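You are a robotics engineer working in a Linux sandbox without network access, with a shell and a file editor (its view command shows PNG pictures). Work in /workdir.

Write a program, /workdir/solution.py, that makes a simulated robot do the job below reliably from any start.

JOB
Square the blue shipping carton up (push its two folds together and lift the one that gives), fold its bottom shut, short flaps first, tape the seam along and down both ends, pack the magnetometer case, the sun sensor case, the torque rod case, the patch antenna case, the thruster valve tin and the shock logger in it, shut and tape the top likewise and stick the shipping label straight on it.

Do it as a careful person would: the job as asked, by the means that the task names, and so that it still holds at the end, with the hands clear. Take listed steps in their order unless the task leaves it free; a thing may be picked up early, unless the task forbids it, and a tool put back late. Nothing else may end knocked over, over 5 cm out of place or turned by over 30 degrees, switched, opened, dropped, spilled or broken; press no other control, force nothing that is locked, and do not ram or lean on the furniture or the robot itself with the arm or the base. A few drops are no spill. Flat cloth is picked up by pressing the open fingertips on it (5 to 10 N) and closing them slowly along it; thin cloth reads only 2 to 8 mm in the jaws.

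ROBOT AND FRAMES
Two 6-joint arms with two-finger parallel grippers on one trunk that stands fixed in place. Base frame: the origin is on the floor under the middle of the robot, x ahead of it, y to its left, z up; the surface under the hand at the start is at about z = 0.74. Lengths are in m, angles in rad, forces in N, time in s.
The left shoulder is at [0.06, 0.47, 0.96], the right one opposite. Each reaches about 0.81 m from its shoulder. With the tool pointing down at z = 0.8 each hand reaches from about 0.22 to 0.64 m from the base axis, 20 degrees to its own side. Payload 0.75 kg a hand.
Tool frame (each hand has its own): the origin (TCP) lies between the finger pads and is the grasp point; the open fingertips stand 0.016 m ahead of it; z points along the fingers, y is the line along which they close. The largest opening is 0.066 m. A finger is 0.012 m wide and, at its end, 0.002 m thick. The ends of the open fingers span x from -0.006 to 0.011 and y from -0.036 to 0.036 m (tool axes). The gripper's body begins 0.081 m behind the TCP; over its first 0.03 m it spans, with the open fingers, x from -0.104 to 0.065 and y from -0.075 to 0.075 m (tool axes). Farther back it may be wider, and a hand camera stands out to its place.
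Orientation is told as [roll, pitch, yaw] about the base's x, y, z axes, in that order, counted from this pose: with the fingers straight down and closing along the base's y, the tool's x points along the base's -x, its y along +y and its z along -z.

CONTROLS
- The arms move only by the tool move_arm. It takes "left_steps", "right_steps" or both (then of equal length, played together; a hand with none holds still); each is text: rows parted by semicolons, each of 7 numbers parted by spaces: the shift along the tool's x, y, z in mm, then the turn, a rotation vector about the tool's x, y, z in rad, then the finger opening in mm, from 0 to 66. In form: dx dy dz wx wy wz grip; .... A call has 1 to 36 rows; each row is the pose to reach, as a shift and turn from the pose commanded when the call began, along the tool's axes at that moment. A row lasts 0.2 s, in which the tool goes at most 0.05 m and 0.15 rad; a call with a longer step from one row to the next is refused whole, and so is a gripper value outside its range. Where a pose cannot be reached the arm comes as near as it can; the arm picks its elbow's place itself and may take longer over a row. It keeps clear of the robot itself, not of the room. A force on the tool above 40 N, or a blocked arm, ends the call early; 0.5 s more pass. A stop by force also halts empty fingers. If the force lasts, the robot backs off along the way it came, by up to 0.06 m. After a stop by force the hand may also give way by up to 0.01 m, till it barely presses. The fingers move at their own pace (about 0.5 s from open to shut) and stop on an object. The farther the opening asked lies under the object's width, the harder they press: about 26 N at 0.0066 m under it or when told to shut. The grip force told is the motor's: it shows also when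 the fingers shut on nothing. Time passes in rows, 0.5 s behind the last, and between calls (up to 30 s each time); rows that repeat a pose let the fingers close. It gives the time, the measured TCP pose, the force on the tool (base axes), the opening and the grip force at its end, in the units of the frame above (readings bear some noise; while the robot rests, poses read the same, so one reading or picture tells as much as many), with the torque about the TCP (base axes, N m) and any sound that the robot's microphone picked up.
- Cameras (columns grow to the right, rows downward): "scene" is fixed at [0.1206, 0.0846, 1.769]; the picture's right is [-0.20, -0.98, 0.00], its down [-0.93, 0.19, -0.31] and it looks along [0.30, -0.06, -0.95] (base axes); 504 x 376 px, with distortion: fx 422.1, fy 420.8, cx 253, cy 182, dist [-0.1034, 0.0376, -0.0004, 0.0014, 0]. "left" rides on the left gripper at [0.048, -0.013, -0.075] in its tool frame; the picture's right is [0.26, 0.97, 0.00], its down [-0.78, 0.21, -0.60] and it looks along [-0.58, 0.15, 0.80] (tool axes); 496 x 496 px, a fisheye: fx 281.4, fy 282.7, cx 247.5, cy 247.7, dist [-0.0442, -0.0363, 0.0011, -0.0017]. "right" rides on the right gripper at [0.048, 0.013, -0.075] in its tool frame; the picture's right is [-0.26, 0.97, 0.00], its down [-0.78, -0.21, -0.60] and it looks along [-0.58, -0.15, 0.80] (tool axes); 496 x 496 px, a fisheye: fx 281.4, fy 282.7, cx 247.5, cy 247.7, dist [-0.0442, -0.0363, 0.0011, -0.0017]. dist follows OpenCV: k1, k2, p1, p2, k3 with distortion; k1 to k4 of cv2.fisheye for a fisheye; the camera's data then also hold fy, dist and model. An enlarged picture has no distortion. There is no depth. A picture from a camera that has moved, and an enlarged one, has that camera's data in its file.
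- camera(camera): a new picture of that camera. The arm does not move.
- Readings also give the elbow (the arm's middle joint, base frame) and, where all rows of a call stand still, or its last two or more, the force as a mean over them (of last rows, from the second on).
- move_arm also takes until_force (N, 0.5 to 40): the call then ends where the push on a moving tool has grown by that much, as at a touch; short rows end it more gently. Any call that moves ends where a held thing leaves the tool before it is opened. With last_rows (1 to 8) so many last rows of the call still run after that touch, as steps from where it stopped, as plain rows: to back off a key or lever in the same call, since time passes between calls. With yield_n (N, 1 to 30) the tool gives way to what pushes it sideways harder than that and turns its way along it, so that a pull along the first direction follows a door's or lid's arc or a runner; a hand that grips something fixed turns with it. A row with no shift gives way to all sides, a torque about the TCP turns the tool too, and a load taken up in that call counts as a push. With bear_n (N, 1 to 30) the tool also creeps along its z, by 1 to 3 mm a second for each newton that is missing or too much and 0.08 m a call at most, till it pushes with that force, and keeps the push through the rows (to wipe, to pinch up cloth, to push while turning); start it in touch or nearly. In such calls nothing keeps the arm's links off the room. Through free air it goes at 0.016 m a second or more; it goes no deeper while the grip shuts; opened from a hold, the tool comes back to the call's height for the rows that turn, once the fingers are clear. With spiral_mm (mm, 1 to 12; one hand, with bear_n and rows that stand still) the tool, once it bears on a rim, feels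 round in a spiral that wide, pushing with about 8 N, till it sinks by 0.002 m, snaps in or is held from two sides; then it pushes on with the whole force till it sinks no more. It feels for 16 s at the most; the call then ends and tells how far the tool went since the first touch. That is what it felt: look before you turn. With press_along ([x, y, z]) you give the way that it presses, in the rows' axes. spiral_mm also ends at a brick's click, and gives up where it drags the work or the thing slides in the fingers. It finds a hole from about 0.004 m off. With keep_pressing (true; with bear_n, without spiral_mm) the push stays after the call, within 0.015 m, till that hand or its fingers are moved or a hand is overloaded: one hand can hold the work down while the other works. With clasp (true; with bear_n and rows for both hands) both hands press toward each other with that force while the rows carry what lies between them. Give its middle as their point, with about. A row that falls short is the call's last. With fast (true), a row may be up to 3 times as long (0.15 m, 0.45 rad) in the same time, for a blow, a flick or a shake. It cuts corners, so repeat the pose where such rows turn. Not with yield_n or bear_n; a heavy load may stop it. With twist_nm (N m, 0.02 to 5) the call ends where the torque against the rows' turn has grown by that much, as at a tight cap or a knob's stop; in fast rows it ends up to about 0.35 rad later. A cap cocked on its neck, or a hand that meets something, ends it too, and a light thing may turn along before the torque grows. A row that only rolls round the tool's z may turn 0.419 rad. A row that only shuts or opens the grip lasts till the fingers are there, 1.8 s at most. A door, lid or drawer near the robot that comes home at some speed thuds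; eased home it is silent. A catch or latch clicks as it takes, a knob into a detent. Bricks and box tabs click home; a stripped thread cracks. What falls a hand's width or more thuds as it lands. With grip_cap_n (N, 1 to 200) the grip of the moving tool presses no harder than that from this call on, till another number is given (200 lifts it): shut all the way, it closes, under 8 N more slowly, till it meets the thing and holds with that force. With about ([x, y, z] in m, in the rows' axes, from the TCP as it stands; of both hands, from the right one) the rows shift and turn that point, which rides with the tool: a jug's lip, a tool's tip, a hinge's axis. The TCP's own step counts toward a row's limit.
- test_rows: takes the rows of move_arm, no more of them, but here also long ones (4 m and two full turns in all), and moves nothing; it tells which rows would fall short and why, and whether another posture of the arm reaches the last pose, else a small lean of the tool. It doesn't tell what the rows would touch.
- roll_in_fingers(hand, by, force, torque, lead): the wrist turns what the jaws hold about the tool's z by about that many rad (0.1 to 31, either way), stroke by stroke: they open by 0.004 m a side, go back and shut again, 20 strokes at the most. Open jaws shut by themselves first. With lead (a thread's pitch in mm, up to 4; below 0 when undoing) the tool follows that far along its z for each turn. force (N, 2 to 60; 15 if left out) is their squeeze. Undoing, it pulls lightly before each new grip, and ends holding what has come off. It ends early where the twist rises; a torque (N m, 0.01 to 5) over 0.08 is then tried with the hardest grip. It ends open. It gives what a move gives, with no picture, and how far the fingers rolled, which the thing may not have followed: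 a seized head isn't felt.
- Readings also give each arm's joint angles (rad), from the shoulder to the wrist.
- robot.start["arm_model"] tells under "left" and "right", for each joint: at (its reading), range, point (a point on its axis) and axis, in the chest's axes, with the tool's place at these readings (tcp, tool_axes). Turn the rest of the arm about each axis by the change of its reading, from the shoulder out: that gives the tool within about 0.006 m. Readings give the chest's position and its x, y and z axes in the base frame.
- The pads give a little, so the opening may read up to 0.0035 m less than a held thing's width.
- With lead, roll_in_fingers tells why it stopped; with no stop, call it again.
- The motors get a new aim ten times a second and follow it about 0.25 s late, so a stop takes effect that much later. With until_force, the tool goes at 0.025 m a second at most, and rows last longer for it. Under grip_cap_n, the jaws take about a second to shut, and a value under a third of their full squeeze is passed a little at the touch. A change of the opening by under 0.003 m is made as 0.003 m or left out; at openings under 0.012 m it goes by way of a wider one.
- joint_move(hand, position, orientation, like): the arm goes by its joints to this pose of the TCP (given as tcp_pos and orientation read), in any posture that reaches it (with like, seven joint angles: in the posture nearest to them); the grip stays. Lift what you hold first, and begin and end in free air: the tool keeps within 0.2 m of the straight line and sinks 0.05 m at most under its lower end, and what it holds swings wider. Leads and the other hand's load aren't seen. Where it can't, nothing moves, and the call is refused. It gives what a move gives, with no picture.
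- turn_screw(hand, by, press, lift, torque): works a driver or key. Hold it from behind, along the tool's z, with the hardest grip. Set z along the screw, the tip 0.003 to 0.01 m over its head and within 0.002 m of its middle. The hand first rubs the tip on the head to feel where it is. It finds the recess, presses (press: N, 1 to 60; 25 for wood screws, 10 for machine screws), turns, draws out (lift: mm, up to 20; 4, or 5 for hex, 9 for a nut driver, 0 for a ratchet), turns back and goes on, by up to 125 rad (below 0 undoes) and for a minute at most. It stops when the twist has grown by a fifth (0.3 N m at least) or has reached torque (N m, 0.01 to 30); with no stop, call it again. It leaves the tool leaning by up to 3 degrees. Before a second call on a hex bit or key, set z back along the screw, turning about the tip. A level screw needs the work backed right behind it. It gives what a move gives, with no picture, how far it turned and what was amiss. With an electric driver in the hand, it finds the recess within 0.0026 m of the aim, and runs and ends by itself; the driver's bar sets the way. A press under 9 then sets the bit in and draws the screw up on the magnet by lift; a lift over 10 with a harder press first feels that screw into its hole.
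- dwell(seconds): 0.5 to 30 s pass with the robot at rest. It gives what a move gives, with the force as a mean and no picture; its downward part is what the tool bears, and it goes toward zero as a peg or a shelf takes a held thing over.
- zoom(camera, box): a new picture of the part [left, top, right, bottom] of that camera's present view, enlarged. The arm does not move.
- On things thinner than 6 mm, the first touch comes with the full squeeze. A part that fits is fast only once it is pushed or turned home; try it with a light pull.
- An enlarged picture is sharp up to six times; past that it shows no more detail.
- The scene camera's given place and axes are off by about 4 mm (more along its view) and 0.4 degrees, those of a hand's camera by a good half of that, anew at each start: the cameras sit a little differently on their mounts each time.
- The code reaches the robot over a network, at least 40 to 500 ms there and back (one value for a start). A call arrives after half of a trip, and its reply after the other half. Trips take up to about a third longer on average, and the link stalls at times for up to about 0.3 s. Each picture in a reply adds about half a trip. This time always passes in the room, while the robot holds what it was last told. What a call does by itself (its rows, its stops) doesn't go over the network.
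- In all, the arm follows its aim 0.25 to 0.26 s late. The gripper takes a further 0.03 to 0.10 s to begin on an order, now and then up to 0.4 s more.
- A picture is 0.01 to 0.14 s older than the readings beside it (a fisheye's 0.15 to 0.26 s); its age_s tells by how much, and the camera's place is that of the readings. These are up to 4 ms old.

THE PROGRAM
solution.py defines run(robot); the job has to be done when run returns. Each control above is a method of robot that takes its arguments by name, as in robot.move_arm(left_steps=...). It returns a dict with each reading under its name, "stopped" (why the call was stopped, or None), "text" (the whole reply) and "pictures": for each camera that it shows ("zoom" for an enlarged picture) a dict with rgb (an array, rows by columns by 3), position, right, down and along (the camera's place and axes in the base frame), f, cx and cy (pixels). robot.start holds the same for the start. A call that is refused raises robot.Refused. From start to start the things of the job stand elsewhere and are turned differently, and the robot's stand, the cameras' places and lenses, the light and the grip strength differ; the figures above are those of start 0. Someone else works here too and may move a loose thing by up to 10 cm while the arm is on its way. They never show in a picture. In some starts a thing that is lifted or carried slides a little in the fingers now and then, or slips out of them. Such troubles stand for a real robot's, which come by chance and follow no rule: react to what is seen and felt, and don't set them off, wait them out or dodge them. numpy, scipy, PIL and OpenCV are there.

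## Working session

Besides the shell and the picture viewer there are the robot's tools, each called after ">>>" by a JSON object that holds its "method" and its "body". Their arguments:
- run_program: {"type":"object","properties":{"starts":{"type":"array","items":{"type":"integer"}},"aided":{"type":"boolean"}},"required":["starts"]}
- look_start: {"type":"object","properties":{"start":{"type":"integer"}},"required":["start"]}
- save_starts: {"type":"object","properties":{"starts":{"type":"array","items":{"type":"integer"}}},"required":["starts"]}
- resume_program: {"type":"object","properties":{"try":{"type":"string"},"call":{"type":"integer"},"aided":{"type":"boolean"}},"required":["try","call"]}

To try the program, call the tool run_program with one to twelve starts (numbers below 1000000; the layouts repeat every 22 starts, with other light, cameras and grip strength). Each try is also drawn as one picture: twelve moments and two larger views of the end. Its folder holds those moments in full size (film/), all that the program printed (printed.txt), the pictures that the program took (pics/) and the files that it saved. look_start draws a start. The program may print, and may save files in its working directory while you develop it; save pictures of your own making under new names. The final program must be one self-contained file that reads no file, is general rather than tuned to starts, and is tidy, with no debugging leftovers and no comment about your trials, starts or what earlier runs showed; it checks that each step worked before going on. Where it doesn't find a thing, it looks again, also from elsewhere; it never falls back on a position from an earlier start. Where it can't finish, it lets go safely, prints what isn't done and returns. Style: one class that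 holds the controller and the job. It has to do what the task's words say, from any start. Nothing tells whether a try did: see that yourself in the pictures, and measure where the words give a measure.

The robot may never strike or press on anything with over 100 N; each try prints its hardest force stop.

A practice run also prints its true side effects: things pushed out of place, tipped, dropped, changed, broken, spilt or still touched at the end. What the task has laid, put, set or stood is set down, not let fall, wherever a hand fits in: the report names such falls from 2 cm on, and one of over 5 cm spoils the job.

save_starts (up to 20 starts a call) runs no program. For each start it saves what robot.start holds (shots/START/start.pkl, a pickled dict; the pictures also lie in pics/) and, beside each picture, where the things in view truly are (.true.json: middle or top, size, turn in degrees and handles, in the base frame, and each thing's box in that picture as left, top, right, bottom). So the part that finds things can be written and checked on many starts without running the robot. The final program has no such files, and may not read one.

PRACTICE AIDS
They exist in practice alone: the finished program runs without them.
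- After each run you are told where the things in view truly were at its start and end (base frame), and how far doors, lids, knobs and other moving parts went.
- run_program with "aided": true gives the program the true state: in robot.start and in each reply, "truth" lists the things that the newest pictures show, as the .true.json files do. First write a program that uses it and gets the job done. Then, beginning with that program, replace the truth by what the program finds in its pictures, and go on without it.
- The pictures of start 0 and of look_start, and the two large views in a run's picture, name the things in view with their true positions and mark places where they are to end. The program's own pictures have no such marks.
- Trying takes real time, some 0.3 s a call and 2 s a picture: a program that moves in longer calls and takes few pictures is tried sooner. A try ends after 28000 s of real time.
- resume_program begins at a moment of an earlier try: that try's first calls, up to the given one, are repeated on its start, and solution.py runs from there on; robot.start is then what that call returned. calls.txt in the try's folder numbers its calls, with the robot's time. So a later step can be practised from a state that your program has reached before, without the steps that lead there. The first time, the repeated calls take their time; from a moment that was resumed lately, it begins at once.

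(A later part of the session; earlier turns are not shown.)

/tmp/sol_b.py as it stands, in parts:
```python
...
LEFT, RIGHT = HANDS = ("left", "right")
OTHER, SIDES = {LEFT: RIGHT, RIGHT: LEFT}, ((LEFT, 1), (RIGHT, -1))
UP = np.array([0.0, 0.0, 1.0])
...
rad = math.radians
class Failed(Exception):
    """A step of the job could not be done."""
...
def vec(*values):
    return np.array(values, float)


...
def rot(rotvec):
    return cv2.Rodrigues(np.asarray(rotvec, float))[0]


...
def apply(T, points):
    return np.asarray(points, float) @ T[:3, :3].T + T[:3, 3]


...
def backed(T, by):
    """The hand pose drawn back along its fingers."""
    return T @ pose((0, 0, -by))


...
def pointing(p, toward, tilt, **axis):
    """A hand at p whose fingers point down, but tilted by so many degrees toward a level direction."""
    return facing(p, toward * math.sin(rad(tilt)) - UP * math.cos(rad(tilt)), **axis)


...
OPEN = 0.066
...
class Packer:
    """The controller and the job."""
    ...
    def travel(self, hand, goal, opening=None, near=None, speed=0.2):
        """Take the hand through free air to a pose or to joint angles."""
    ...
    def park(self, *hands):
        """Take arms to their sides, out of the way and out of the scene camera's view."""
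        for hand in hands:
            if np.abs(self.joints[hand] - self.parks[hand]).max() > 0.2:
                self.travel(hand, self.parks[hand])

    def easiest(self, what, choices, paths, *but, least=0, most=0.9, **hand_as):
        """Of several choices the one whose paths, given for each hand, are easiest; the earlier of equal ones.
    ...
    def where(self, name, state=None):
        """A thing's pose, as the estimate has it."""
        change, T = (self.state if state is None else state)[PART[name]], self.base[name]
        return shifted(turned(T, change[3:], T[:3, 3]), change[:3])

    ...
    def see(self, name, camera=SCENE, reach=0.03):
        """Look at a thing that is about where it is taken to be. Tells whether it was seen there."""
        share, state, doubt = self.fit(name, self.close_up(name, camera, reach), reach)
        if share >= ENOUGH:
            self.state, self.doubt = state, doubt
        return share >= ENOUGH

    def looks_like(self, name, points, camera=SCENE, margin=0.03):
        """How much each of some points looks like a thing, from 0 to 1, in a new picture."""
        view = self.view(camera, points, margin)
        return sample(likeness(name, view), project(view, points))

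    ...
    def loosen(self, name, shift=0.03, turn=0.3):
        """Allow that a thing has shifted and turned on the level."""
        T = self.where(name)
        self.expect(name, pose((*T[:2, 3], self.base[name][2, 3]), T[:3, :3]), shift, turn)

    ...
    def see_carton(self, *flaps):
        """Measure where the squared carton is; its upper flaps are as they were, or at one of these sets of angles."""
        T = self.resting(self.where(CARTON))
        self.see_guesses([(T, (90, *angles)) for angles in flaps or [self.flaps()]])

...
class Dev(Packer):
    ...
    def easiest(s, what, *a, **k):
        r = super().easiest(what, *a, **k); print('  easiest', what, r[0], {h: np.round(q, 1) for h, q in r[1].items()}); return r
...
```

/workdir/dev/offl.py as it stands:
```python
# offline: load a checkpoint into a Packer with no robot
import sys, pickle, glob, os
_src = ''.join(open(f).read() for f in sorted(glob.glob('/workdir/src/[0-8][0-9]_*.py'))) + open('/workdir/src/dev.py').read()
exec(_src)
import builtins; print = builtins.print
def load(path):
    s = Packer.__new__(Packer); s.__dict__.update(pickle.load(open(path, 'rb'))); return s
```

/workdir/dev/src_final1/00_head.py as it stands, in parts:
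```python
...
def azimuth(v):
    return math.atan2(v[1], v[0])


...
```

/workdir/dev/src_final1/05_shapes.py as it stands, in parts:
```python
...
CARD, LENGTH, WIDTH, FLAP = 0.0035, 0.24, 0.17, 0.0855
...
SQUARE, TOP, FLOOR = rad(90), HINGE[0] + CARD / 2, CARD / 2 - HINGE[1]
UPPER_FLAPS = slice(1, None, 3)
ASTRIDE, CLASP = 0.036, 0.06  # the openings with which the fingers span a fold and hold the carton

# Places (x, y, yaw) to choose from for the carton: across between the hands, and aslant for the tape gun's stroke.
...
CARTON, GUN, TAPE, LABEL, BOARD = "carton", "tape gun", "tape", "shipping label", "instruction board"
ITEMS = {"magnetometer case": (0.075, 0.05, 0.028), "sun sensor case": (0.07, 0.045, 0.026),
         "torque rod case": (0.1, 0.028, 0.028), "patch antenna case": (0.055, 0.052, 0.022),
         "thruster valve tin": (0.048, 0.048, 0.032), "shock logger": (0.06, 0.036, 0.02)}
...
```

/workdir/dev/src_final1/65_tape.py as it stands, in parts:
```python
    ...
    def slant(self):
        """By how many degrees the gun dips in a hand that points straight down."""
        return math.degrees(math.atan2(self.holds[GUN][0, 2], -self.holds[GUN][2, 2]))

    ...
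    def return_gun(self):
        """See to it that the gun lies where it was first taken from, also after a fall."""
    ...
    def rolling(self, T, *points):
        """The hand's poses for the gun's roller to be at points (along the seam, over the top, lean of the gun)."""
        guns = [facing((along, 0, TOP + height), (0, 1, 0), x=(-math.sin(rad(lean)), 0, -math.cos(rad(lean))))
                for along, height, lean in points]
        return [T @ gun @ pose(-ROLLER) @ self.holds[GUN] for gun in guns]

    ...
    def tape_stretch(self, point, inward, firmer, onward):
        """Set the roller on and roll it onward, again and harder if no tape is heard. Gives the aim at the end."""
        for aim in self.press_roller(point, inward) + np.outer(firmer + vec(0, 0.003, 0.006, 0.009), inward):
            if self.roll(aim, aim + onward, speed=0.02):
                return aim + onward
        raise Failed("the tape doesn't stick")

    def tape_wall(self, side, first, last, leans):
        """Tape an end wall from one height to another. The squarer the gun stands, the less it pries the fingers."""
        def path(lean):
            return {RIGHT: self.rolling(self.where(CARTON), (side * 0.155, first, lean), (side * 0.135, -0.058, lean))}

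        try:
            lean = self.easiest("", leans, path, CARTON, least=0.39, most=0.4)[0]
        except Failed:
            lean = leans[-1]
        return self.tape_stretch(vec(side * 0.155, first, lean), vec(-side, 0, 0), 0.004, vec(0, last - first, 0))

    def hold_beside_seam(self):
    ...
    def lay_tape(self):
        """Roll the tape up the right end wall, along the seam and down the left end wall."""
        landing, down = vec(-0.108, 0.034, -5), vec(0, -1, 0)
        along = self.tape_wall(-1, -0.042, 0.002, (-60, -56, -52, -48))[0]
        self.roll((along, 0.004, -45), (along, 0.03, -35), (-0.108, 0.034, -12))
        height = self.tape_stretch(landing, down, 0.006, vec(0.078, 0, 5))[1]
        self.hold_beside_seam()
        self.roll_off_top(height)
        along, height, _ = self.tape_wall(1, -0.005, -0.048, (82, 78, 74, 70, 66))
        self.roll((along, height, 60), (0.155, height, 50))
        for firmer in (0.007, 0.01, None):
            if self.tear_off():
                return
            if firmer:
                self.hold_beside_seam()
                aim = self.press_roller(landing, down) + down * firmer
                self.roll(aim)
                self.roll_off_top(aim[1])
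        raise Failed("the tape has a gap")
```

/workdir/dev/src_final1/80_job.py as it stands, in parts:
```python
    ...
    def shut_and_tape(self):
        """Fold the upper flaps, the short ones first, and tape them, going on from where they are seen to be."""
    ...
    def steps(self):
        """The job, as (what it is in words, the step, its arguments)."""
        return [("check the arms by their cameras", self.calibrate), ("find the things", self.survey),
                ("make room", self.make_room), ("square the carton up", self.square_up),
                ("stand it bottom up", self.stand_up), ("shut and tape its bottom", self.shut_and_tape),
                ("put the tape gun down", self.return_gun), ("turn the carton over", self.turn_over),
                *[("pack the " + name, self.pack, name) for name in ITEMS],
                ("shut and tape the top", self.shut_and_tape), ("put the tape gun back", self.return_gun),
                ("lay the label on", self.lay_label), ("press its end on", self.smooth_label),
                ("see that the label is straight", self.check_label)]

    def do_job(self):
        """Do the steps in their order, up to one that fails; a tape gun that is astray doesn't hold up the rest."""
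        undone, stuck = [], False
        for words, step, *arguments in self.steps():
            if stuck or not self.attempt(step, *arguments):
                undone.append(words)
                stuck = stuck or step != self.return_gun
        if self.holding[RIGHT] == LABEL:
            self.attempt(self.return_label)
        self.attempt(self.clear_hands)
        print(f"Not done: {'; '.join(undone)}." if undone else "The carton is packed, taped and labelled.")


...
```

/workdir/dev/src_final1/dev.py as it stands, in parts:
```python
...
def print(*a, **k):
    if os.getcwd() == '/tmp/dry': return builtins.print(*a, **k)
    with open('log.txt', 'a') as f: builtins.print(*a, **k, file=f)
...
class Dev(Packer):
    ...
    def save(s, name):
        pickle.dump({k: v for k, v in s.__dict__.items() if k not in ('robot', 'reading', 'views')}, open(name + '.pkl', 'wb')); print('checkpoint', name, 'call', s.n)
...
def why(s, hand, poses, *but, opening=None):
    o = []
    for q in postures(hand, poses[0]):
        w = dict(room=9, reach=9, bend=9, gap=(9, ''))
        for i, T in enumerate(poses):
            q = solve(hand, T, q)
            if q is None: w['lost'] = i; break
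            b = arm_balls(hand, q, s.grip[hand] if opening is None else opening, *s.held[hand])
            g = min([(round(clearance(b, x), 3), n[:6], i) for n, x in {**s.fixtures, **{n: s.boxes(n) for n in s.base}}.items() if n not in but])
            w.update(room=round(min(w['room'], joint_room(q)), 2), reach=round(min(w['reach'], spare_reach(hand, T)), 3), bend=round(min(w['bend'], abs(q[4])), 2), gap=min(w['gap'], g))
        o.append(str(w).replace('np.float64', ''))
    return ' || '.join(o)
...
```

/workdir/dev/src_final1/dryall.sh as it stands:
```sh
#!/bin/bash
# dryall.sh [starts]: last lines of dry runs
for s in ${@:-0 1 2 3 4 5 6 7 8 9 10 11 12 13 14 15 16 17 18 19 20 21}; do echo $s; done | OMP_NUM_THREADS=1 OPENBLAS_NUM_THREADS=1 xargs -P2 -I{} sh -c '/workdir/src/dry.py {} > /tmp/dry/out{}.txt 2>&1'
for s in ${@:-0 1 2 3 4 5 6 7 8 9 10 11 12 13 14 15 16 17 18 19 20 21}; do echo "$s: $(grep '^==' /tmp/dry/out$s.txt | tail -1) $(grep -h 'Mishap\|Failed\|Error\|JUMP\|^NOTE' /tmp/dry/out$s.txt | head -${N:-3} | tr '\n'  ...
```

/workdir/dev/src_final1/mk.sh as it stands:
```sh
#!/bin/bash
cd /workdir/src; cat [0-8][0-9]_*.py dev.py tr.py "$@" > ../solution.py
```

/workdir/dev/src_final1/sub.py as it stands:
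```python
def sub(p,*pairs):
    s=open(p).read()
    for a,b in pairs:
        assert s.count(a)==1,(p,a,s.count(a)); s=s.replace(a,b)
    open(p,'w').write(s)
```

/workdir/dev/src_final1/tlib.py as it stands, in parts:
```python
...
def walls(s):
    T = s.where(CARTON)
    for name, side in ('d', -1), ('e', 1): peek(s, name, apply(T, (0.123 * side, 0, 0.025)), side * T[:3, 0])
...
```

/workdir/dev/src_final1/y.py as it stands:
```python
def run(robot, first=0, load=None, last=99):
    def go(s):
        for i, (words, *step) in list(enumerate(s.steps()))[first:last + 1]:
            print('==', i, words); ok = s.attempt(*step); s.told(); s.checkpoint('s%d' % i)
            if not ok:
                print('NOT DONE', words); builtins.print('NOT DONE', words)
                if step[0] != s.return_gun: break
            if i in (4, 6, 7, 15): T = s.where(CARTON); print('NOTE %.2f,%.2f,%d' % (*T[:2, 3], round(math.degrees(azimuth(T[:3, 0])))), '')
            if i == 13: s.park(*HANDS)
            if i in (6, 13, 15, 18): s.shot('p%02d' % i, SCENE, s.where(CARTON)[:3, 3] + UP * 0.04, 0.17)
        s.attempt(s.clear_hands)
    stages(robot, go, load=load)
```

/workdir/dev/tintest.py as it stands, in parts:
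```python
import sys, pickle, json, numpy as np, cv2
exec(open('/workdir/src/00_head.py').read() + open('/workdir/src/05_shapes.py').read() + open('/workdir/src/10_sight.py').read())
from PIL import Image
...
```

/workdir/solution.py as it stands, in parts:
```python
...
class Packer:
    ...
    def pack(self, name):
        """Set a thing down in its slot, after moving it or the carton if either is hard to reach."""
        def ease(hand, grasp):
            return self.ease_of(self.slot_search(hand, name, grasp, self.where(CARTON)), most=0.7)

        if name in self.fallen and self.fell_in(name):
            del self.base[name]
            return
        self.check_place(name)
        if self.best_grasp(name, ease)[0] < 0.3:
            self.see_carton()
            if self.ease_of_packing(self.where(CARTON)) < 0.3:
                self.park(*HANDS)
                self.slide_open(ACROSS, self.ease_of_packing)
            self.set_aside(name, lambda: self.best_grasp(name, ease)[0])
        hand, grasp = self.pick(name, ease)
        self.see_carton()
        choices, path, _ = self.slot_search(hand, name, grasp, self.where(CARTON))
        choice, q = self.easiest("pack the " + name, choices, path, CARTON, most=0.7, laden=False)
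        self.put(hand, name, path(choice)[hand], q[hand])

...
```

```bash
cd /workdir; grep -n "" runs/154_start198/log.txt | sed -n '/== 14/,/== 15/p' | cut -c1-200 | tail -75
```

```text
422:[453] t=1088 mv | l [0.435 0.063 0.899] e[-1  2 -2] F[0 1 2] g40.0 | r [ 0.264 -0.067  0.9  ] e[-1  0  0] F[1 1 3] g40.0
423:[454] t=1089 mv | l [0.434 0.06  0.892] e[-1  1 -2] F[0 0 2] g40.0 | r [ 0.262 -0.065  0.893] e[-2 -1 -1] F[1 0 4] g40.0
424:[456] t=1095 mv | l [ 0.359 -0.025  0.893] e[ 0  0 -3] F[-2  5 -3] g2.6/22 | r [ 0.339 -0.234  0.896] e[-1  1 -1] F[-6 -1 -3] g2.6/23
425:[457] t=1096 mv | l [ 0.36  -0.026  0.89 ] e[ 0 -1 -3] F[0 1 5] g2.6/23 | r [ 0.34  -0.235  0.894] e[0 0 1] F[ 1  0 10] g2.6/23
426:[459] t=1099 mv | l [ 0.344 -0.011  0.946] e[0 0 0] F[ 0  1 -4] g39.4 | r [ 0.355 -0.249  0.948] e[-1 -1  0] F[-1  0 -4] g39.7
427:  [462] fit carton scene 0.93 [ 0.348 -0.13   0.792] 140.3 [88.  1. 85.  2. 85.] 
428:  easiest fold the long flaps 25 {'l': (0.99, [-0.7, 0.6, 1.4, -0.9, 0.8, 0.3])}
429:  easiest fold the long flaps -15 {'r': (0.99, [0.7, -0.3, 2.6, 1.1, 0.4, 0.4])}
430:  [466] fit carton left 0.99 [ 0.348 -0.13   0.792] 140.0 [88.  1. 85.  2. 85.] [ 0.6 -0.1  0.1 -0.9  1.7  0.1]
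431:  [468] fit carton right 0.95 [ 0.348 -0.131  0.792] 140.2 [88.  2. 85.  1. 85.] [ 0.   0.3 -0.8  1.4  1.9  2.1]
432:[469] t=1132 mv | l [ 0.355 -0.083  0.848] e[11 -5 17] F[ 2 -1  8] g0.0/18 | r [ 0.301 -0.139  0.846] e[3 4 7] F[0 0 6] g0.0/18
433:[470] t=1135 mv | l [ 0.355 -0.083  0.847] e[10 -5 16] F[ 3  0 12] g0.0/18 | r [ 0.375 -0.203  0.847] e[-1  2  5] F[4 4 2] g0.0/18
434:[471] t=1138 mv | l [ 0.311 -0.087  0.848] e[ 15 -11  41] F[ 5  4 18] g65.5 | r [ 0.374 -0.204  0.847] e[-1  2  5] F[4 3 1] g0.0/18
435:[472] t=1140 mv | l [ 0.311 -0.087  0.848] e[ 14 -11  41] F[ 4  6 20] g65.5 | r [ 0.347 -0.237  0.925] e[-1 -2 -2] F[ 3  2 -2] g0.0/18
436:  [474] fit carton scene 1.01 [ 0.346 -0.133  0.792] 141.9 [89. 90. 90. 90. 89.] 
437:  [475] fit tape scene 0.67 [ 0.405 -0.407  0.769] 27.6  
438:  easiest reach the tape gun T {'r': (0.6, [0.1, 0.1, 2.2, 0.0, 0.9, 2.7])}
439:  [478] fit tape right 0.79 [ 0.405 -0.407  0.769] 27.4  [-0.1  0.4 -0.6  1.2  1.8  1.8]
440:[479] t=1153 mv | l [ 0.311 -0.087  0.848] e[ 14 -11  41] F[ 4  5 22] g65.5 | r [ 0.371 -0.444  0.759] e[-1  0  0] F[1 1 3] g40.0
441:[482] t=1161 mv | l [ 0.311 -0.087  0.848] e[ 14 -11  41] F[ 2  5 23] g65.5 | r [ 0.417 -0.421  0.891] e[-1 -1 -2] F[-5 -1 -4] g22.0/10
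442:[484] t=1166 mv | l [ 0.311 -0.087  0.848] e[ 14 -11  41] F[ 3  5 23] g65.5 | r [ 0.451 -0.402  0.914] e[0 1 1] F[-6 -1 -2] g21.7/23
443:[485] t=1168 mv | l [ 0.311 -0.087  0.848] e[ 14 -11  41] F[ 3  6 24] g65.5 | r [ 0.444 -0.407  0.944] e[2 0 0] F[ 1  0 -9] g21.7/22
444:  [487] fit tape right 0.70 [ 0.461 -0.38   0.91 ] 25.1  [-0.1  0.4 -0.5  1.2  1.9  1.8]
445:[489] t=1181 mv | l [ 0.311 -0.087  0.848] e[ 14 -12  41] F[ 2  4 22] g65.5 | r [ 0.543 -0.279  1.044] e[ 1 -1  0] F[-7 -2 -5] g21.7/23
446:[491] t=1190 mv | l [ 0.311 -0.088  0.848] e[ 14 -12  41] F[ 4  2 21] g65.5 | r [ 0.594 -0.313  0.906] e[-3  7  4] F[-14   4   1] g21.7/23
447:  [493] fit tape right 0.82 [ 0.572 -0.307  0.865] 141.4  [-0.   0.4 -0.6  1.2  1.8  1.8]
448:[494] t=1193 mv | l [ 0.311 -0.088  0.848] e[ 14 -12  41] F[ 3  6 24] g65.5 | r [ 0.592 -0.312  0.903] e[-1  3  1] F[ 9  1 -5] g21.7/23
449:[495] t=1195 mv | l [ 0.311 -0.088  0.848] e[ 14 -12  41] F[ 2  5 24] g65.5 | r [ 0.582 -0.307  0.9  ] e[ 0 -1 -2] F[ 9 -1 -6] g21.7/23
450:[496] t=1196 mv | l [ 0.311 -0.088  0.848] e[ 14 -12  41] F[ 2  5 22] g65.5 | r [ 0.58  -0.306  0.9  ] e[ 0 -2 -2] F[ 9 -1 -6] g21.7/23
451:[497] t=1197 mv | l [ 0.311 -0.088  0.848] e[ 14 -12  41] F[ 2  5 23] g65.5 | r [ 0.579 -0.305  0.9  ] e[ 1 -3 -2] F[10 -1 -6] g21.7/23
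452:[498] t=1198 mv | l [ 0.311 -0.088  0.848] e[ 14 -12  41] F[ 2  5 23] g65.5 | r [ 0.577 -0.305  0.901] e[ 2 -5 -1] F[10 -2 -6] g21.7/23
453:[499] t=1202 mv | l [ 0.311 -0.088  0.848] e[ 14 -12  41] F[ 3  5 22] g65.5 | r [ 0.575 -0.302  0.945] e[ 3 -4 -1] F[ 2 -1 -8] g22.0/23
454:      <500 rip, rip, snap, rip>
455:[500] t=1208 mv | l [ 0.311 -0.088  0.848] e[ 14 -12  41] F[ 2  4 23] g65.5 | r [ 0.572 -0.302  0.944] e[ 3 -6 -2] F[ 1 -1 -8] g22.0/23
456:[502] t=1222 mv | l [ 0.311 -0.088  0.848] e[ 14 -12  41] F[ 2  4 22] g65.5 | r [ 0.493 -0.235  1.051] e[ 2  0 -1] F[ 8  2 -2] g21.7/23
457:[503] t=1224 mv | l [ 0.311 -0.088  0.848] e[ 14 -12  41] F[ 3  4 23] g65.5 | r [ 0.475 -0.221  1.059] e[1 1 0] F[ 8  2 -3] g21.7/23
458:  [505] fit tape right 0.81 [ 0.482 -0.237  1.014] 146.1  [-0.1  0.4 -0.6  1.2  1.8  1.8]
459:[506] t=1227 mv | l [ 0.311 -0.088  0.848] e[ 14 -12  41] F[ 4  5 23] g65.5 | r [ 0.473 -0.223  1.054] e[1 0 0] F[ 0  1 -2] g21.7/23
460:[507] t=1228 mv | l [ 0.311 -0.088  0.848] e[ 14 -12  41] F[ 3  3 23] g65.5 | r [ 0.474 -0.223  1.041] e[ 2 -1  1] F[ 0  0 -1] g21.7/22
461:[508] t=1229 mv | l [ 0.311 -0.088  0.848] e[ 14 -12  41] F[ 3  3 22] g65.5 | r [ 0.474 -0.223  1.039] e[ 2 -1  2] F[1 1 0] g21.7/23
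462:[509] t=1230 mv | l [ 0.311 -0.088  0.848] e[ 14 -12  41] F[ 3  3 22] g65.5 | r [ 0.475 -0.223  1.038] e[3 0 4] F[0 0 2] g21.7/23
463:      <510 snap, rip>
464:[510] t=1231 mv | l [ 0.311 -0.088  0.848] e[ 14 -12  41] F[ 2  3 23] g65.5 | r [ 0.476 -0.223  1.038] e[3 0 7] F[1 0 5] g21.7/22
465:[511] t=1232 mv | l [ 0.311 -0.088  0.848] e[ 14 -12  41] F[ 4  2 22] g65.5 | r [ 0.477 -0.222  1.037] e[4 0 9] F[2 0 8] g21.7/23
466:      <512 rip, rip, rip, rip>
467:[512] t=1238 mv | l [ 0.311 -0.088  0.848] e[ 14 -12  41] F[ 3  3 21] g65.5 | r [ 0.401 -0.164  1.039] e[ 2  1 13] F[5 1 5] g22.0/23
468:[513] t=1244 mv | l [ 0.354 -0.059  0.888] e[1 1 1] F[ 6 -6  0] g40.0 | r [ 0.4   -0.164  1.039] e[ 2  1 13] F[4 2 2] g22.0/22
469:[514] t=1246 mv | l [ 0.353 -0.055  0.845] e[ 5 -4 24] F[-1  6 17] g38.6 | r [ 0.4   -0.164  1.039] e[ 1  1 13] F[5 2 1] g22.0/23
470:      <515 rip, rip, rip, rip, rip, rip>
471:      <516 rip>
472:[517] t=1268 mv | l [ 0.353 -0.056  0.845] e[ 5 -4 24] F[-2  7 18] g38.6 | r [0.129 0.045 1.014] e[-2  0 -1] F[ 3 -8 -4] g21.7/23
473:[518] t=1272 mv | l [ 0.353 -0.055  0.845] e[ 5 -4 24] F[-2  5 20] g38.6 | r [0.104 0.065 0.94 ] e[-2  0 -2] F[ 3 -9 -3] g21.7/23
474:  [520] fit tape right 0.67 [0.134 0.028 0.937] -41.1  [-0.1  0.4 -0.6  1.1  1.9  1.8]
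475:[521] t=1276 mv | l [ 0.353 -0.055  0.845] e[ 5 -4 24] F[-2  6 17] g38.6 | r [0.11  0.061 0.94 ] e[-1 -1 -4] F[-3  9 -6] g21.7/22
476:[522] t=1277 mv | l [ 0.353 -0.056  0.845] e[ 5 -4 24] F[-2  6 19] g38.6 | r [0.121 0.052 0.941] e[-1 -1 -3] F[-4  8 -6] g21.7/22
477:[523] t=1278 mv | l [ 0.353 -0.056  0.845] e[ 5 -4 24] F[-2  6 18] g38.9 | r [0.124 0.05  0.941] e[-1 -1 -4] F[-3  8 -7] g21.7/22
478:[524] t=1279 mv | l [ 0.353 -0.056  0.845] e[ 5 -4 24] F[-2  6 18] g38.9 | r [0.126 0.049 0.941] e[-1 -1 -4] F[-4  9 -6] g21.7/22
479:[525] t=1280 mv | l [ 0.353 -0.056  0.845] e[ 5 -4 24] F[-2  5 18] g38.9 | r [0.126 0.047 0.941] e[-3  0 -4] F[-5  9 -7] g21.7/23
480:[526] t=1281 mv | l [ 0.353 -0.056  0.845] e[ 5 -4 24] F[-2  5 18] g38.9 | r [0.127 0.046 0.942] e[-5  0 -2] F[-4  9 -7] g22.0/23
481:[527] t=1282 mv | l [ 0.353 -0.056  0.845] e[ 5 -4 24] F[-2  5 17] g38.9 | r [0.129 0.045 0.942] e[-6  1 -3] F[-5 10 -5] g22.0/23
482:[528] t=1284 mv | l [ 0.353 -0.056  0.845] e[ 5 -4 24] F[-2  5 18] g38.9 | r [0.131 0.044 0.943] e[-6  1 -2] F[-6  9 -6] g22.3/23
483:[529] t=1287 mv | l [ 0.353 -0.056  0.845] e[ 5 -5 24] F[-1  5 18] g38.9 | r [0.135 0.041 0.9  ] e[-4  1 -2] F[-4  3 -2] g22.6/23
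484:      <530 snap, rip>
485:[530] t=1292 mv | l [ 0.353 -0.056  0.845] e[ 5 -5 24] F[-1  5 18] g38.9 | r [0.138 0.039 0.901] e[-4  1  0] F[-5  1  0] g23.2/23
486:[531] t=1297 mv | l [ 0.353 -0.056  0.845] e[ 5 -5 24] F[-1  6 19] g38.9 | r [0.132 0.045 0.938] e[-2  1 -2] F[ 0  1 -7] g23.5/23
487:      <532 snap>
488:[532] t=1300 mv | l [ 0.353 -0.056  0.845] e[ 5 -5 24] F[-2  5 18] g38.9 | r [0.15  0.032 1.076] e[-1  1 -1] F[ 0  0 -8] g23.5/23
489:[533] t=1302 mv | l [ 0.378 -0.024  0.906] e[0 0 1] F[ 0  0 -3] g40.0 | r [0.15  0.031 1.078] e[-1  0  1] F[-1  5 -5] g23.5/23
490:  easiest reach the tape gun T {'r': (0.59, [0.1, 0.1, 2.2, -0.0, 0.9, 2.7])}
491:  easiest hold the carton [0.04, 10] {'l': (0.98, [-1.3, 0.6, 1.4, 0.7, 0.7, -1.1])}
492:[536] t=1318 mv | l [0.15  0.61  1.041] e[-1 -1 -2] F[2 2 1] g40.0 | r [ 0.534 -0.268  1.066] e[2 0 0] F[-7 -1 -7] g21.7/22
493:  [537] fit carton scene 0.88 [ 0.346 -0.133  0.792] 142.4 [89. 90. 90. 90. 89.] 
494: truth None 
495:checkpoint s14 call 538
496:== 15 put the tape gun back
```

```bash
cd /workdir; cat dev/rips.py; python3 dev/rips.py 154 2>&1 | cut -c1-230 | head -40
```

```text
import glob,re,sys,collections
cnt=collections.Counter(); odd=[]
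for f in sorted(glob.glob('/workdir/runs/1[45]*_start*/log.txt')):
    L=open(f).read().split('\n'); step=None; prev=None
    for i,l in enumerate(L):
        if l.startswith('== '): step=l.split()[1]
        m=re.match(r'\[(\d+)\] t=\d+ mv .*\| r \[\s*(\S+)\s+(\S+)\s+(\S+)\s*\] e\[(.*?)\] F\[(.*?)\] g([\d.]+)',l)
        if not m: continue
        p=[float(m.group(k).rstrip(']')) for k in (2,3,4)]
        if step in('5','14') and prev and abs(float(m.group(7))-22)<3 and abs(p[0]-prev[0])<0.012 and abs(p[1]-prev[1])<0.012 and 0.03<abs(p[2]-prev[2])<0.056:
            h=re.match(r'\s+<%s (.*)>'%m.group(1),L[i-1]); h=h.group(1) if h else ''
            side='L' if p[2]<prev[2] and p[0]<0.3 else 'R' if p[2]>prev[2] and p[0]>0.45 else None
            if side and (h or side=='L'):
                cnt[side,h]+=1
                if h.count('rip')<2: odd.append((f.split('/')[-2],step,side,m.group(1),h,m.group(5),m.group(7)))
        prev=p
for k,v in sorted(cnt.items()): print(k,v)
for o in odd: print(*o)
('L', '') 4
('L', 'rip') 27
('L', 'rip, rip') 41
('L', 'rip, rip, snap, rip') 27
('L', 'rip, snap, rip') 33
('L', 'snap, rip') 5
('R', 'rip') 51
('R', 'rip, rip') 30
('R', 'rip, rip, rip') 1
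('R', 'rip, snap, rip') 1
('R', 'rip, snap, rip, rip') 8
('R', 'rip, snap, rip, snap, rip') 1
('R', 'rip, snap, rip, snap, rip, rip') 2
('R', 'snap, rip') 6
('R', 'snap, rip, rip') 31
('R', 'snap, rip, snap, rip, rip') 7
('R', 'snap, rip, snap, rip, snap, rip, rip') 1
141_start1029 5 R 221 rip  6 -9 -2 22.3
141_start1029 5 L 249 rip -10   3  -2 22.1
141_start1029 14 R 546 snap, rip  5 -8 -2 22.1
141_start1034 5 R 202 rip  5 -8  0 22.4
141_start1034 14 R 558 snap, rip  6 -7 -1 22.2
141_start1038 5 R 184 rip  7 -9 -1 21.9
141_start1047 5 R 247 rip  4 -9 -3 21.8
141_start1061 5 R 182 rip  3 -8  0 22.8
141_start1061 5 L 208 rip -10   3  -1 22.4
141_start1061 14 R 509 rip  4 -6  2 22.0
141_start1061 14 L 538 snap, rip -6  4  6 23.2
141_start1099 5 L 269 rip -12   4   0 21.8
141_start138 5 R 446 rip  4 -9 -3 22.0
142_start1064 5 R 241 rip  4 -8 -1 21.9
142_start1064 5 L 265 rip -11   3  -2 21.9
142_start144 5 R 181 rip  6 -9 -2 21.8
142_start144 14 R 487 snap, rip  6 -8 -1 22.0
142_start145 5 R 222 rip  6 -9 -3 22.1
142_start146 5 R 198 rip  7 -8 -3 22.0
142_start146 14 R 497 snap, rip  6 -7 -1 21.7
142_start147 5 R 194 rip  6 -6 -3 22.3
142_start147 5 L 220  -5  2 -2 22.9
142_start147 14 L 530 snap, rip -6  3  5 23.5
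```

```bash
cd /workdir; cat > dev/rips2.py <<'E'
import glob,re,sys,collections,numpy as np
cnt=collections.defaultdict(list)
for f in sorted(glob.glob('/workdir/runs/%s_start*/log.txt'%sys.argv[1])):
    L=open(f).read().split('\n'); step=None; prev=None
    for i,l in enumerate(L):
        if l.startswith('== '): step=l.split()[1]
        m=re.match(r'\[(\d+)\] t=\d+ mv .*\| r \[\s*(\S+)\s+(\S+)\s+(\S+)\s*\] e\[(.*?)\] F\[(.*?)\] g([\d.]+)/?(\d*)',l)
        if not m: continue
        p=[float(m.group(k).rstrip(']')) for k in (2,3,4)]
        if step in('5','14','6','15') and prev and abs(float(m.group(7))-22)<3 and abs(p[0]-prev[0])<0.04 and abs(p[1]-prev[1])<0.04 and 0.025<abs(p[2]-prev[2])<0.11 and int(m.group(8) or 0)>15:
            h=re.match(r'\s+<%s (.*)>'%m.group(1),L[i-1]); h=h.group(1) if h else ''
            side='L' if p[2]<prev[2] and prev[0]<0.22 and prev[2]<(0.96 if int(step)>10 else 1.045) else 'R' if p[2]>prev[2] and p[0]>0.5 and p[2]-prev[2]<0.056 and abs(p[0]-prev[0])<0.012 else None
            if side and (h or side=='L'):
                cnt[step,side,h].append((f.split('/')[-2],int(m.group(5).split()[2]),float(m.group(7)),int(m.group(8))))
        prev=p
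for k,v in sorted(cnt.items()): print(k,len(v),'ez %.1f gap %.1f grip %.0f'%tuple(np.mean([x[1:] for x in v],0)), [x[0].replace('_start','/') for x in v[-4:]])
E
python3 dev/rips2.py '1[45]*'
```

```text
('14', 'L', '') 1 ez -2.0 gap 22.6 grip 23 ['154/198']
('14', 'L', 'rip, rip') 1 ez 12.0 gap 22.0 grip 33 ['154/200']
('14', 'L', 'rip, rip, snap, rip') 27 ez 0.6 gap 22.0 grip 32 ['154/189', '154/190', '154/192', '154/195']
('14', 'L', 'rip, snap, rip') 33 ez 1.3 gap 22.3 grip 31 ['154/194', '154/196', '154/197', '154/199']
('14', 'L', 'snap, rip') 5 ez 5.0 gap 23.4 grip 23 ['142/147', '144/156', '147/175', '153/227']
('14', 'R', 'rip') 3 ez 0.7 gap 22.3 grip 24 ['141/1061', '147/173', '152/227']
('14', 'R', 'rip, rip') 2 ez -2.0 gap 21.8 grip 33 ['144/157', '147/171']
('14', 'R', 'rip, rip, rip') 1 ez 0.0 gap 21.8 grip 31 ['142/151']
('14', 'R', 'rip, snap, rip') 1 ez 0.0 gap 22.0 grip 28 ['142/152']
('14', 'R', 'rip, snap, rip, rip') 8 ez -0.2 gap 21.8 grip 32 ['152/185', '154/190', '154/192', '154/195']
('14', 'R', 'rip, snap, rip, snap, rip') 1 ez -2.0 gap 21.9 grip 27 ['154/193']
('14', 'R', 'rip, snap, rip, snap, rip, rip') 2 ez -0.5 gap 21.6 grip 32 ['144/160', '154/196']
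('14', 'R', 'snap, rip') 6 ez -1.3 gap 22.1 grip 28 ['142/144', '142/146', '142/153', '147/172']
('14', 'R', 'snap, rip, rip') 31 ez -0.9 gap 21.9 grip 32 ['154/189', '154/191', '154/194', '154/197']
('14', 'R', 'snap, rip, snap, rip, rip') 7 ez 0.3 gap 21.8 grip 32 ['144/162', '153/155', '154/199', '154/200']
('14', 'R', 'snap, rip, snap, rip, snap, rip, rip') 1 ez -1.0 gap 21.9 grip 33 ['144/155']
('5', 'L', '') 3 ez -2.3 gap 22.6 grip 26 ['142/147', '144/156', '152/180']
('5', 'L', 'rip') 27 ez -1.3 gap 22.1 grip 30 ['154/192', '154/196', '154/199', '154/200']
('5', 'L', 'rip, rip') 41 ez -0.9 gap 22.0 grip 31 ['154/194', '154/195', '154/197', '154/198']
('5', 'R', 'rip') 48 ez -1.6 gap 22.1 grip 29 ['154/195', '154/197', '154/198', '154/200']
('5', 'R', 'rip, rip') 28 ez -1.4 gap 21.9 grip 32 ['154/191', '154/192', '154/196', '154/199']
```

```bash
cd /workdir/src; cat > /tmp/e1.py <<'E'
from sub import sub
sub('65_tape.py',
('''    def tape_wall(self, side, first, last, leans):
        """Tape an end wall from one height to another. The squarer the gun stands, the less it pries the fingers."""
        def path(lean):
            return {RIGHT: self.rolling(self.where(CARTON), (side * 0.155, first, lean), (side * 0.135, -0.058, lean))}

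        try:
            lean = self.easiest("", leans, path, CARTON, least=0.39, most=0.4)[0]
        except Failed:
            lean = leans[-1]
        return self.tape_stretch(vec(side * 0.155, first, lean), vec(-side, 0, 0), 0.004, vec(0, last - first, 0))
''','''    def before_wall(self, side, height, leans):
        """The point before an end wall with the squarest lean there is room for, which pries the fingers least."""
        def path(lean):
            points = (side * 0.155, height, lean), (side * 0.135, height - 0.012, lean)
            return {RIGHT: self.rolling(self.where(CARTON), *points)}

        try:
            lean = self.easiest("", leans, path, CARTON, least=0.39, most=0.4)[0]
        except Failed:
            lean = leans[-1]
        return vec(side * 0.155, height, lean)

    def tape_wall(self, side, heights, leans):
        """Tape an end wall from one height to another."""
        first, last = [self.before_wall(side, height, leans) for height in heights]
        return self.tape_stretch(first, vec(-side, 0, 0), 0.004, last - first)
'''),
('self.tape_wall(-1, -0.042, 0.002, (','self.tape_wall(-1, (-0.042, 0.002), ('),
('self.tape_wall(1, -0.005, -0.048, (','self.tape_wall(1, (-0.005, -0.048), ('),
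('''        raise Failed("the tape has a gap")
''','''        raise Failed("the tape has a gap")

    def end_is_bare(self, hand, side):
        """Look at an end wall from the hand on its side. Tells whether blue shows where the tape should come down."""
        def strip():
            return apply(self.where(CARTON), [(side * (LENGTH / 2 + CARD), 0, TOP - depth) for depth in TAPE_DEPTHS])

        def path(choice):
            turn, tilt, distance = choice
            toward = rot(UP * rad(turn)) @ self.where(CARTON)[:3, 0] * -side
            return {hand: [backed(pointing(strip().mean(0), toward, tilt, x=-toward), distance)]}

        choices = itertools.product((0, 25, -25, 45, -45), (35, 22), (0.13, 0.17))
        self.travel(hand, self.easiest("look at the carton's end", choices, path, opening=OPEN, most=0.7)[1][hand], OPEN)
        self.loosen(CARTON, 0.004, 0.03)
        self.see(CARTON, hand, 0.01)
        blue = self.looks_like(CARTON, strip(), hand, 0.05) > 0.5
        self.park(hand)
        return blue.sum() > 1

    def finish_taping(self):
        """Put the gun back and see that the tape comes down both end walls. If it doesn't, tape once more."""
        self.return_gun()
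        if any(self.end_is_bare(*end) for end in SIDES):
            self.shut_and_tape()
            self.return_gun()
            if any(self.end_is_bare(*end) for end in SIDES):
                raise Failed("the tape doesn't come down both ends")
'''))
sub('05_shapes.py',('''UPPER_FLAPS = slice(1, None, 3)
''','''UPPER_FLAPS = slice(1, None, 3)
TAPE_DEPTHS = np.linspace(0.008, 0.032, 9)  # how far under the top of an end wall the tape is looked for
'''))
sub('80_job.py',
('("put the tape gun down", self.return_gun)','("put the gun down and check the tape", self.finish_taping)'),
(''', ("turn the carton over", self.turn_over),
                *[("pack the " + name, self.pack, name) for name in ITEMS],
                ("shut and tape the top", self.shut_and_tape), ("put the tape gun back", self.return_gun),
''',''',
                ("turn the carton over", self.turn_over), *[("pack the " + name, self.pack, name) for name in ITEMS],
                ("shut and tape the top", self.shut_and_tape),
                ("put the gun back and check the tape", self.finish_taping),
'''),
('step != self.return_gun','step != self.finish_taping'),
('a tape gun that is astray doesn\'t hold up the rest','a flaw in the tape or the gun\'s place holds nothing up'))
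sub('y.py',('s.return_gun','s.finish_taping'))
E
PYTHONPATH=. python3 /tmp/e1.py; awk 'length>120{print FILENAME": "FNR}' [0-8][0-9]_*.py; grep -n "def see_carton" -A12 55_carry.py 50_square.py; ./mk.sh y.py; cp ../solution.py /tmp/sol_b.py; time SOL=/tmp/sol_b.py N=4 ./dryall.sh 0 10; grep -h "look at the" /tmp/dry/out0.txt /tmp/dry/out10.txt
```

```text
65_tape.py: 346
55_carry.py:25:    def see_carton(self, *flaps):
55_carry.py-26-        """Measure where the squared carton is; its upper flaps are as they were, or at one of these sets of angles."""
55_carry.py-27-        T = self.resting(self.where(CARTON))
55_carry.py-28-        self.see_guesses([(T, (90, *angles)) for angles in flaps or [self.flaps()]])
55_carry.py-29-
55_carry.py-30-    def upper_side(self, T):
55_carry.py-31-        """Which side of the taped carton is seen to be up near a pose: -1 its bottom, 0 a printed wall, 1 its open top.
55_carry.py-32-
55_carry.py-33-        Its outline is much the same in all three cases.
55_carry.py-34-        """
55_carry.py-35-        middle = upright((*placed(T, self.hull())[0, 0, :2], TABLE + 0.18), azimuth(T[:3, 0]))
55_carry.py-36-        top = apply(middle, level_grid((-0.09, -0.066), (0.09, 0.066), 0.003, 0))
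55_carry.py-37-        view = self.view(SCENE, top, 0.15)
0: == 18 see that the label is straight NOTE 0.35,0.00,90  NOTE 0.35,-0.16,135  NOTE 0.35,0.00,90  NOTE 0.35,-0.13,140   dry end 0 1298.3
10: == 18 see that the label is straight NOTE 0.35,0.00,90  NOTE 0.35,-0.16,135  NOTE 0.35,0.00,90  NOTE 0.35,-0.13,140   dry end 10 1369.
  easiest look at the carton's end [0, 35, 0.13] {'l': (0.99, [-1.4, 0.2, 1.6, 0.4, 0.9, -0.8])}
  easiest look at the carton's end [0, 35, 0.13] {'r': (0.72, [0.2, 0.6, 0.9, 0.5, 2.0, -2.1])}
  easiest look at the carton's end [0, 35, 0.13] {'l': (0.98, [-1.5, 0.2, 1.8, 0.6, 0.8, -1.1])}
  easiest look at the carton's end [0, 35, 0.13] {'r': (0.84, [0.2, 0.8, 0.9, 0.5, 1.8, -2.1])}
  easiest look at the carton's end [0, 35, 0.13] {'l': (0.99, [-1.4, 0.2, 1.6, 0.4, 0.9, -0.8])}
  easiest look at the carton's end [0, 35, 0.13] {'r': (0.72, [0.2, 0.6, 0.9, 0.5, 2.0, -2.1])}
  easiest look at the carton's end [0, 35, 0.13] {'l': (0.98, [-1.5, 0.2, 1.8, 0.6, 0.8, -1.1])}
  easiest look at the carton's end [0, 35, 0.13] {'r': (0.84, [0.2, 0.8, 0.9, 0.5, 1.8, -2.1])}
real	0m37.157s
user	1m11.367s
sys	0m0.429s
```

```bash
cd /workdir/src; cat > /tmp/e2.py <<'E'
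from sub import sub
sub('65_tape.py',
('''        choices = itertools.product((0, 25, -25, 45, -45), (35, 22), (0.13, 0.17))
        self.travel(hand, self.easiest("look at the carton's end", choices, path, opening=OPEN, most=0.7)[1][hand], OPEN)
        self.loosen(CARTON, 0.004, 0.03)
''','''        self.see_carton()
        choices = itertools.product((0, 25, -25, 45, -45), (35, 22), (0.13, 0.17))
        q = self.easiest("look at the carton's end", choices, path, opening=OPEN, most=0.7)[1]
        self.travel(hand, q[hand], OPEN)
'''))
E
PYTHONPATH=. python3 /tmp/e2.py; awk 'length>120{print FILENAME": "FNR}' [0-8][0-9]_*.py; cat >> dev.py <<'E'

def end_is_bare_dev(s, hand, side):
    r = Packer.end_is_bare(s, hand, side); print('END', hand, 'BARE' if r else 'taped', s.views[-1]['n'])
    if not os.environ.get('DRY'): Image.fromarray(s.views[-1]['rgb']).save('w%04d_%s.png' % (s.views[-1]['n'], hand))
    return r
Dev.end_is_bare = end_is_bare_dev

def before_wall_dev(s, *a):
    r = Packer.before_wall(s, *a); print('LEAN', r); return r
Dev.before_wall = before_wall_dev
E
./mk.sh y.py; cp ../solution.py /tmp/sol_b.py; time SOL=/tmp/sol_b.py N=2 ./dryall.sh 14 2; grep -h "look at the\|LEAN" /tmp/dry/out14.txt /tmp/dry/out2.txt
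```

```text
14: == 18 see that the label is straight NOTE 0.35,0.00,90  NOTE 0.32,-0.07,145   dry end 14 1317.
2: == 18 see that the label is straight NOTE 0.35,0.00,90  NOTE 0.32,-0.10,145   dry end 2 1263.1
LEAN [ -0.155  -0.042 -60.   ]
LEAN [ -0.155   0.002 -60.   ]
LEAN [ 0.155 -0.005 66.   ]
LEAN [ 0.155 -0.048 66.   ]
  easiest look at the carton's end [0, 35, 0.13] {'l': (0.98, [-1.6, 0.0, 1.8, 0.6, 1.0, -1.2])}
  easiest look at the carton's end [-25, 35, 0.13] {'r': (0.98, [0.3, 0.5, 1.1, 0.6, 1.7, -1.7])}
LEAN [ -0.155  -0.042 -52.   ]
LEAN [ -0.155   0.002 -60.   ]
LEAN [ 0.155 -0.005 66.   ]
LEAN [ 0.155 -0.048 66.   ]
  easiest look at the carton's end [0, 35, 0.13] {'l': (0.98, [-1.6, 0.1, 2.0, 0.7, 0.8, -1.4])}
  easiest look at the carton's end [0, 22, 0.13] {'r': (0.96, [0.5, 0.7, 0.9, 0.3, 1.7, -2.0])}
LEAN [ -0.155  -0.042 -60.   ]
LEAN [ -0.155   0.002 -60.   ]
LEAN [ 0.155 -0.005 74.   ]
LEAN [ 0.155 -0.048 74.   ]
  easiest look at the carton's end [0, 35, 0.13] {'l': (0.98, [-1.6, 0.1, 1.7, 0.6, 1.1, -1.2])}
  easiest look at the carton's end [-25, 35, 0.13] {'r': (0.98, [0.3, 0.4, 1.2, 0.6, 1.7, -1.8])}
LEAN [ -0.155  -0.042 -52.   ]
LEAN [ -0.155   0.002 -60.   ]
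LEAN [ 0.155 -0.005 66.   ]
LEAN [ 0.155 -0.048 66.   ]
  easiest look at the carton's end [0, 35, 0.13] {'l': (0.98, [-1.6, 0.2, 1.8, 0.7, 0.8, -1.3])}
  easiest look at the carton's end [0, 22, 0.13] {'r': (0.98, [0.4, 0.6, 1.0, 0.3, 1.7, -2.1])}
real	0m37.671s
user	1m12.159s
sys	0m0.504s
```

```bash
cd /workdir; cat > /tmp/a1.py <<'E'
exec(open('/workdir/dev/offl.py').read())
for f in sorted(glob.glob('/workdir/runs/154_start*/s14.pkl'))+sorted(glob.glob('/workdir/runs/154_start*/s5.pkl')):
    s=load(f)
    T=s.where(CARTON); print(f[14:], T[:2,3], round(math.degrees(azimuth(T[:3,0]))), round(s.slant()), [s.before_wall(1,h,(82,78,74,70,66))[2] for h in (-0.005,-0.048)], [s.before_wall(-1,h,(-60,-56,-52,-48))[2] for h in (-0.042,0.002)])
    if '190/s14' in f or '198/s14' in f:
        for lean in (66,70,74,78,82):
            print('   ',lean, why(s,RIGHT,s.rolling(T,(0.155,-0.005,lean),(0.135,-0.017,lean)),CARTON))
E
python3 /tmp/a1.py | sed 's/np.float64//g'
```

```text
154_start189/s14.pkl [ 0.348 -0.126] 143 42 [(74.0), (66.0)] [(-52.0), (-60.0)]
154_start190/s14.pkl [ 0.325 -0.072] 145 42 [(66.0), (66.0)] [(-52.0), (-60.0)]
    66 {'room': (0.32), 'reach': (0.048), 'bend': (1.49), 'gap': ((-0.004), 'platfo', 0)} || {'room': (0.3), 'reach': (0.048), 'bend': (1.49), 'gap': ((-0.004), 'platfo', 0)}
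    70 {'room': (0.25), 'reach': (0.041), 'bend': (1.53), 'gap': ((-0.004), 'platfo', 0)} || {'room': (0.25), 'reach': (0.041), 'bend': (1.53), 'gap': ((-0.004), 'platfo', 0)}
    74 {'room': (0.18), 'reach': (0.033), 'bend': (1.57), 'gap': ((-0.004), 'platfo', 0)} || {'room': (0.18), 'reach': (0.033), 'bend': (1.57), 'gap': ((-0.004), 'platfo', 0)}
    78 {'room': (0.11), 'reach': (0.027), 'bend': (1.6), 'gap': ((-0.004), 'platfo', 0)} || {'room': (0.11), 'reach': (0.027), 'bend': (1.6), 'gap': ((-0.004), 'platfo', 0)}
    82 {'room': (0.03), 'reach': (0.02), 'bend': (1.63), 'gap': ((-0.012), 'platfo', 1)} || {'room': (0.03), 'reach': (0.02), 'bend': (1.63), 'gap': ((-0.012), 'platfo', 1)}
154_start191/s14.pkl [ 0.353 -0.127] 145 43 [(74.0), (66.0)] [(-48.0), (-56.0)]
154_start192/s14.pkl [ 0.35  -0.131] 142 42 [(74.0), (66.0)] [(-52.0), (-60.0)]
154_start193/s14.pkl [ 0.347 -0.125] 143 42 [(74.0), (66.0)] [(-52.0), (-60.0)]
154_start194/s14.pkl [ 0.348 -0.133] 142 41 [(74.0), (66.0)] [(-52.0), (-60.0)]
154_start195/s14.pkl [ 0.347 -0.132] 142 41 [(74.0), (66.0)] [(-48.0), (-60.0)]
154_start196/s14.pkl [ 0.35  -0.131] 143 44 [(74.0), (66.0)] [(-48.0), (-60.0)]
154_start197/s14.pkl [ 0.348 -0.132] 143 43 [(74.0), (66.0)] [(-52.0), (-60.0)]
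154_start198/s14.pkl [ 0.346 -0.133] 142 43 [(74.0), (66.0)] [(-48.0), (-52.0)]
    66 {'room': (0.48), 'reach': (0.09), 'bend': (1.49), 'gap': ((0.014), 'platfo', 0)} || {'room': (0.3), 'reach': (0.09), 'bend': (1.49), 'gap': ((0.014), 'platfo', 0)}
    70 {'room': (0.41), 'reach': (0.082), 'bend': (1.53), 'gap': ((0.014), 'platfo', 0)} || {'room': (0.27), 'reach': (0.082), 'bend': (1.53), 'gap': ((0.014), 'platfo', 0)}
    74 {'room': (0.35), 'reach': (0.075), 'bend': (1.57), 'gap': ((0.014), 'platfo', 0)} || {'room': (0.23), 'reach': (0.075), 'bend': (1.57), 'gap': ((0.014), 'platfo', 0)}
    78 {'room': (0.28), 'reach': (0.068), 'bend': (1.6), 'gap': ((0.002), 'platfo', 1)} || {'room': (0.2), 'reach': (0.068), 'bend': (1.6), 'gap': ((0.002), 'platfo', 1)}
    82 {'room': (0.22), 'reach': (0.062), 'bend': (1.64), 'gap': ((-0.012), 'platfo', 1)} || {'room': (0.16), 'reach': (0.062), 'bend': (1.64), 'gap': ((-0.012), 'platfo', 1)}
154_start199/s14.pkl [ 0.347 -0.125] 143 42 [(74.0), (66.0)] [(-52.0), (-60.0)]
154_start200/s14.pkl [ 0.327 -0.097] 151 45 [(66.0), (66.0)] [(-52.0), (-52.0)]
154_start189/s5.pkl [ 0.348 -0.143] 137 45 [(82.0), (82.0)] [(-60.0), (-60.0)]
154_start190/s5.pkl [ 0.326 -0.052] 149 45 [(66.0), (66.0)] [(-56.0), (-52.0)]
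154_start191/s5.pkl [ 0.324 -0.109] 145 42 [(70.0), (70.0)] [(-60.0), (-60.0)]
154_start192/s5.pkl [ 0.354 -0.14 ] 139 44 [(82.0), (82.0)] [(-60.0), (-60.0)]
154_start193/s5.pkl [ 0.351 -0.134] 139 44 [(82.0), (82.0)] [(-60.0), (-60.0)]
154_start194/s5.pkl [ 0.353 -0.148] 137 45 [(82.0), (82.0)] [(-60.0), (-60.0)]
154_start195/s5.pkl [ 0.325 -0.121] 140 44 [(82.0), (82.0)] [(-60.0), (-60.0)]
154_start196/s5.pkl [ 0.35  -0.144] 139 45 [(82.0), (82.0)] [(-60.0), (-60.0)]
154_start197/s5.pkl [ 0.347 -0.151] 136 45 [(82.0), (82.0)] [(-60.0), (-60.0)]
154_start198/s5.pkl [ 0.35  -0.148] 137 43 [(82.0), (82.0)] [(-60.0), (-60.0)]
154_start199/s5.pkl [ 0.353 -0.137] 139 49 [(82.0), (82.0)] [(-60.0), (-60.0)]
154_start200/s5.pkl [ 0.323 -0.112] 148 44 [(66.0), (66.0)] [(-60.0), (-60.0)]
```

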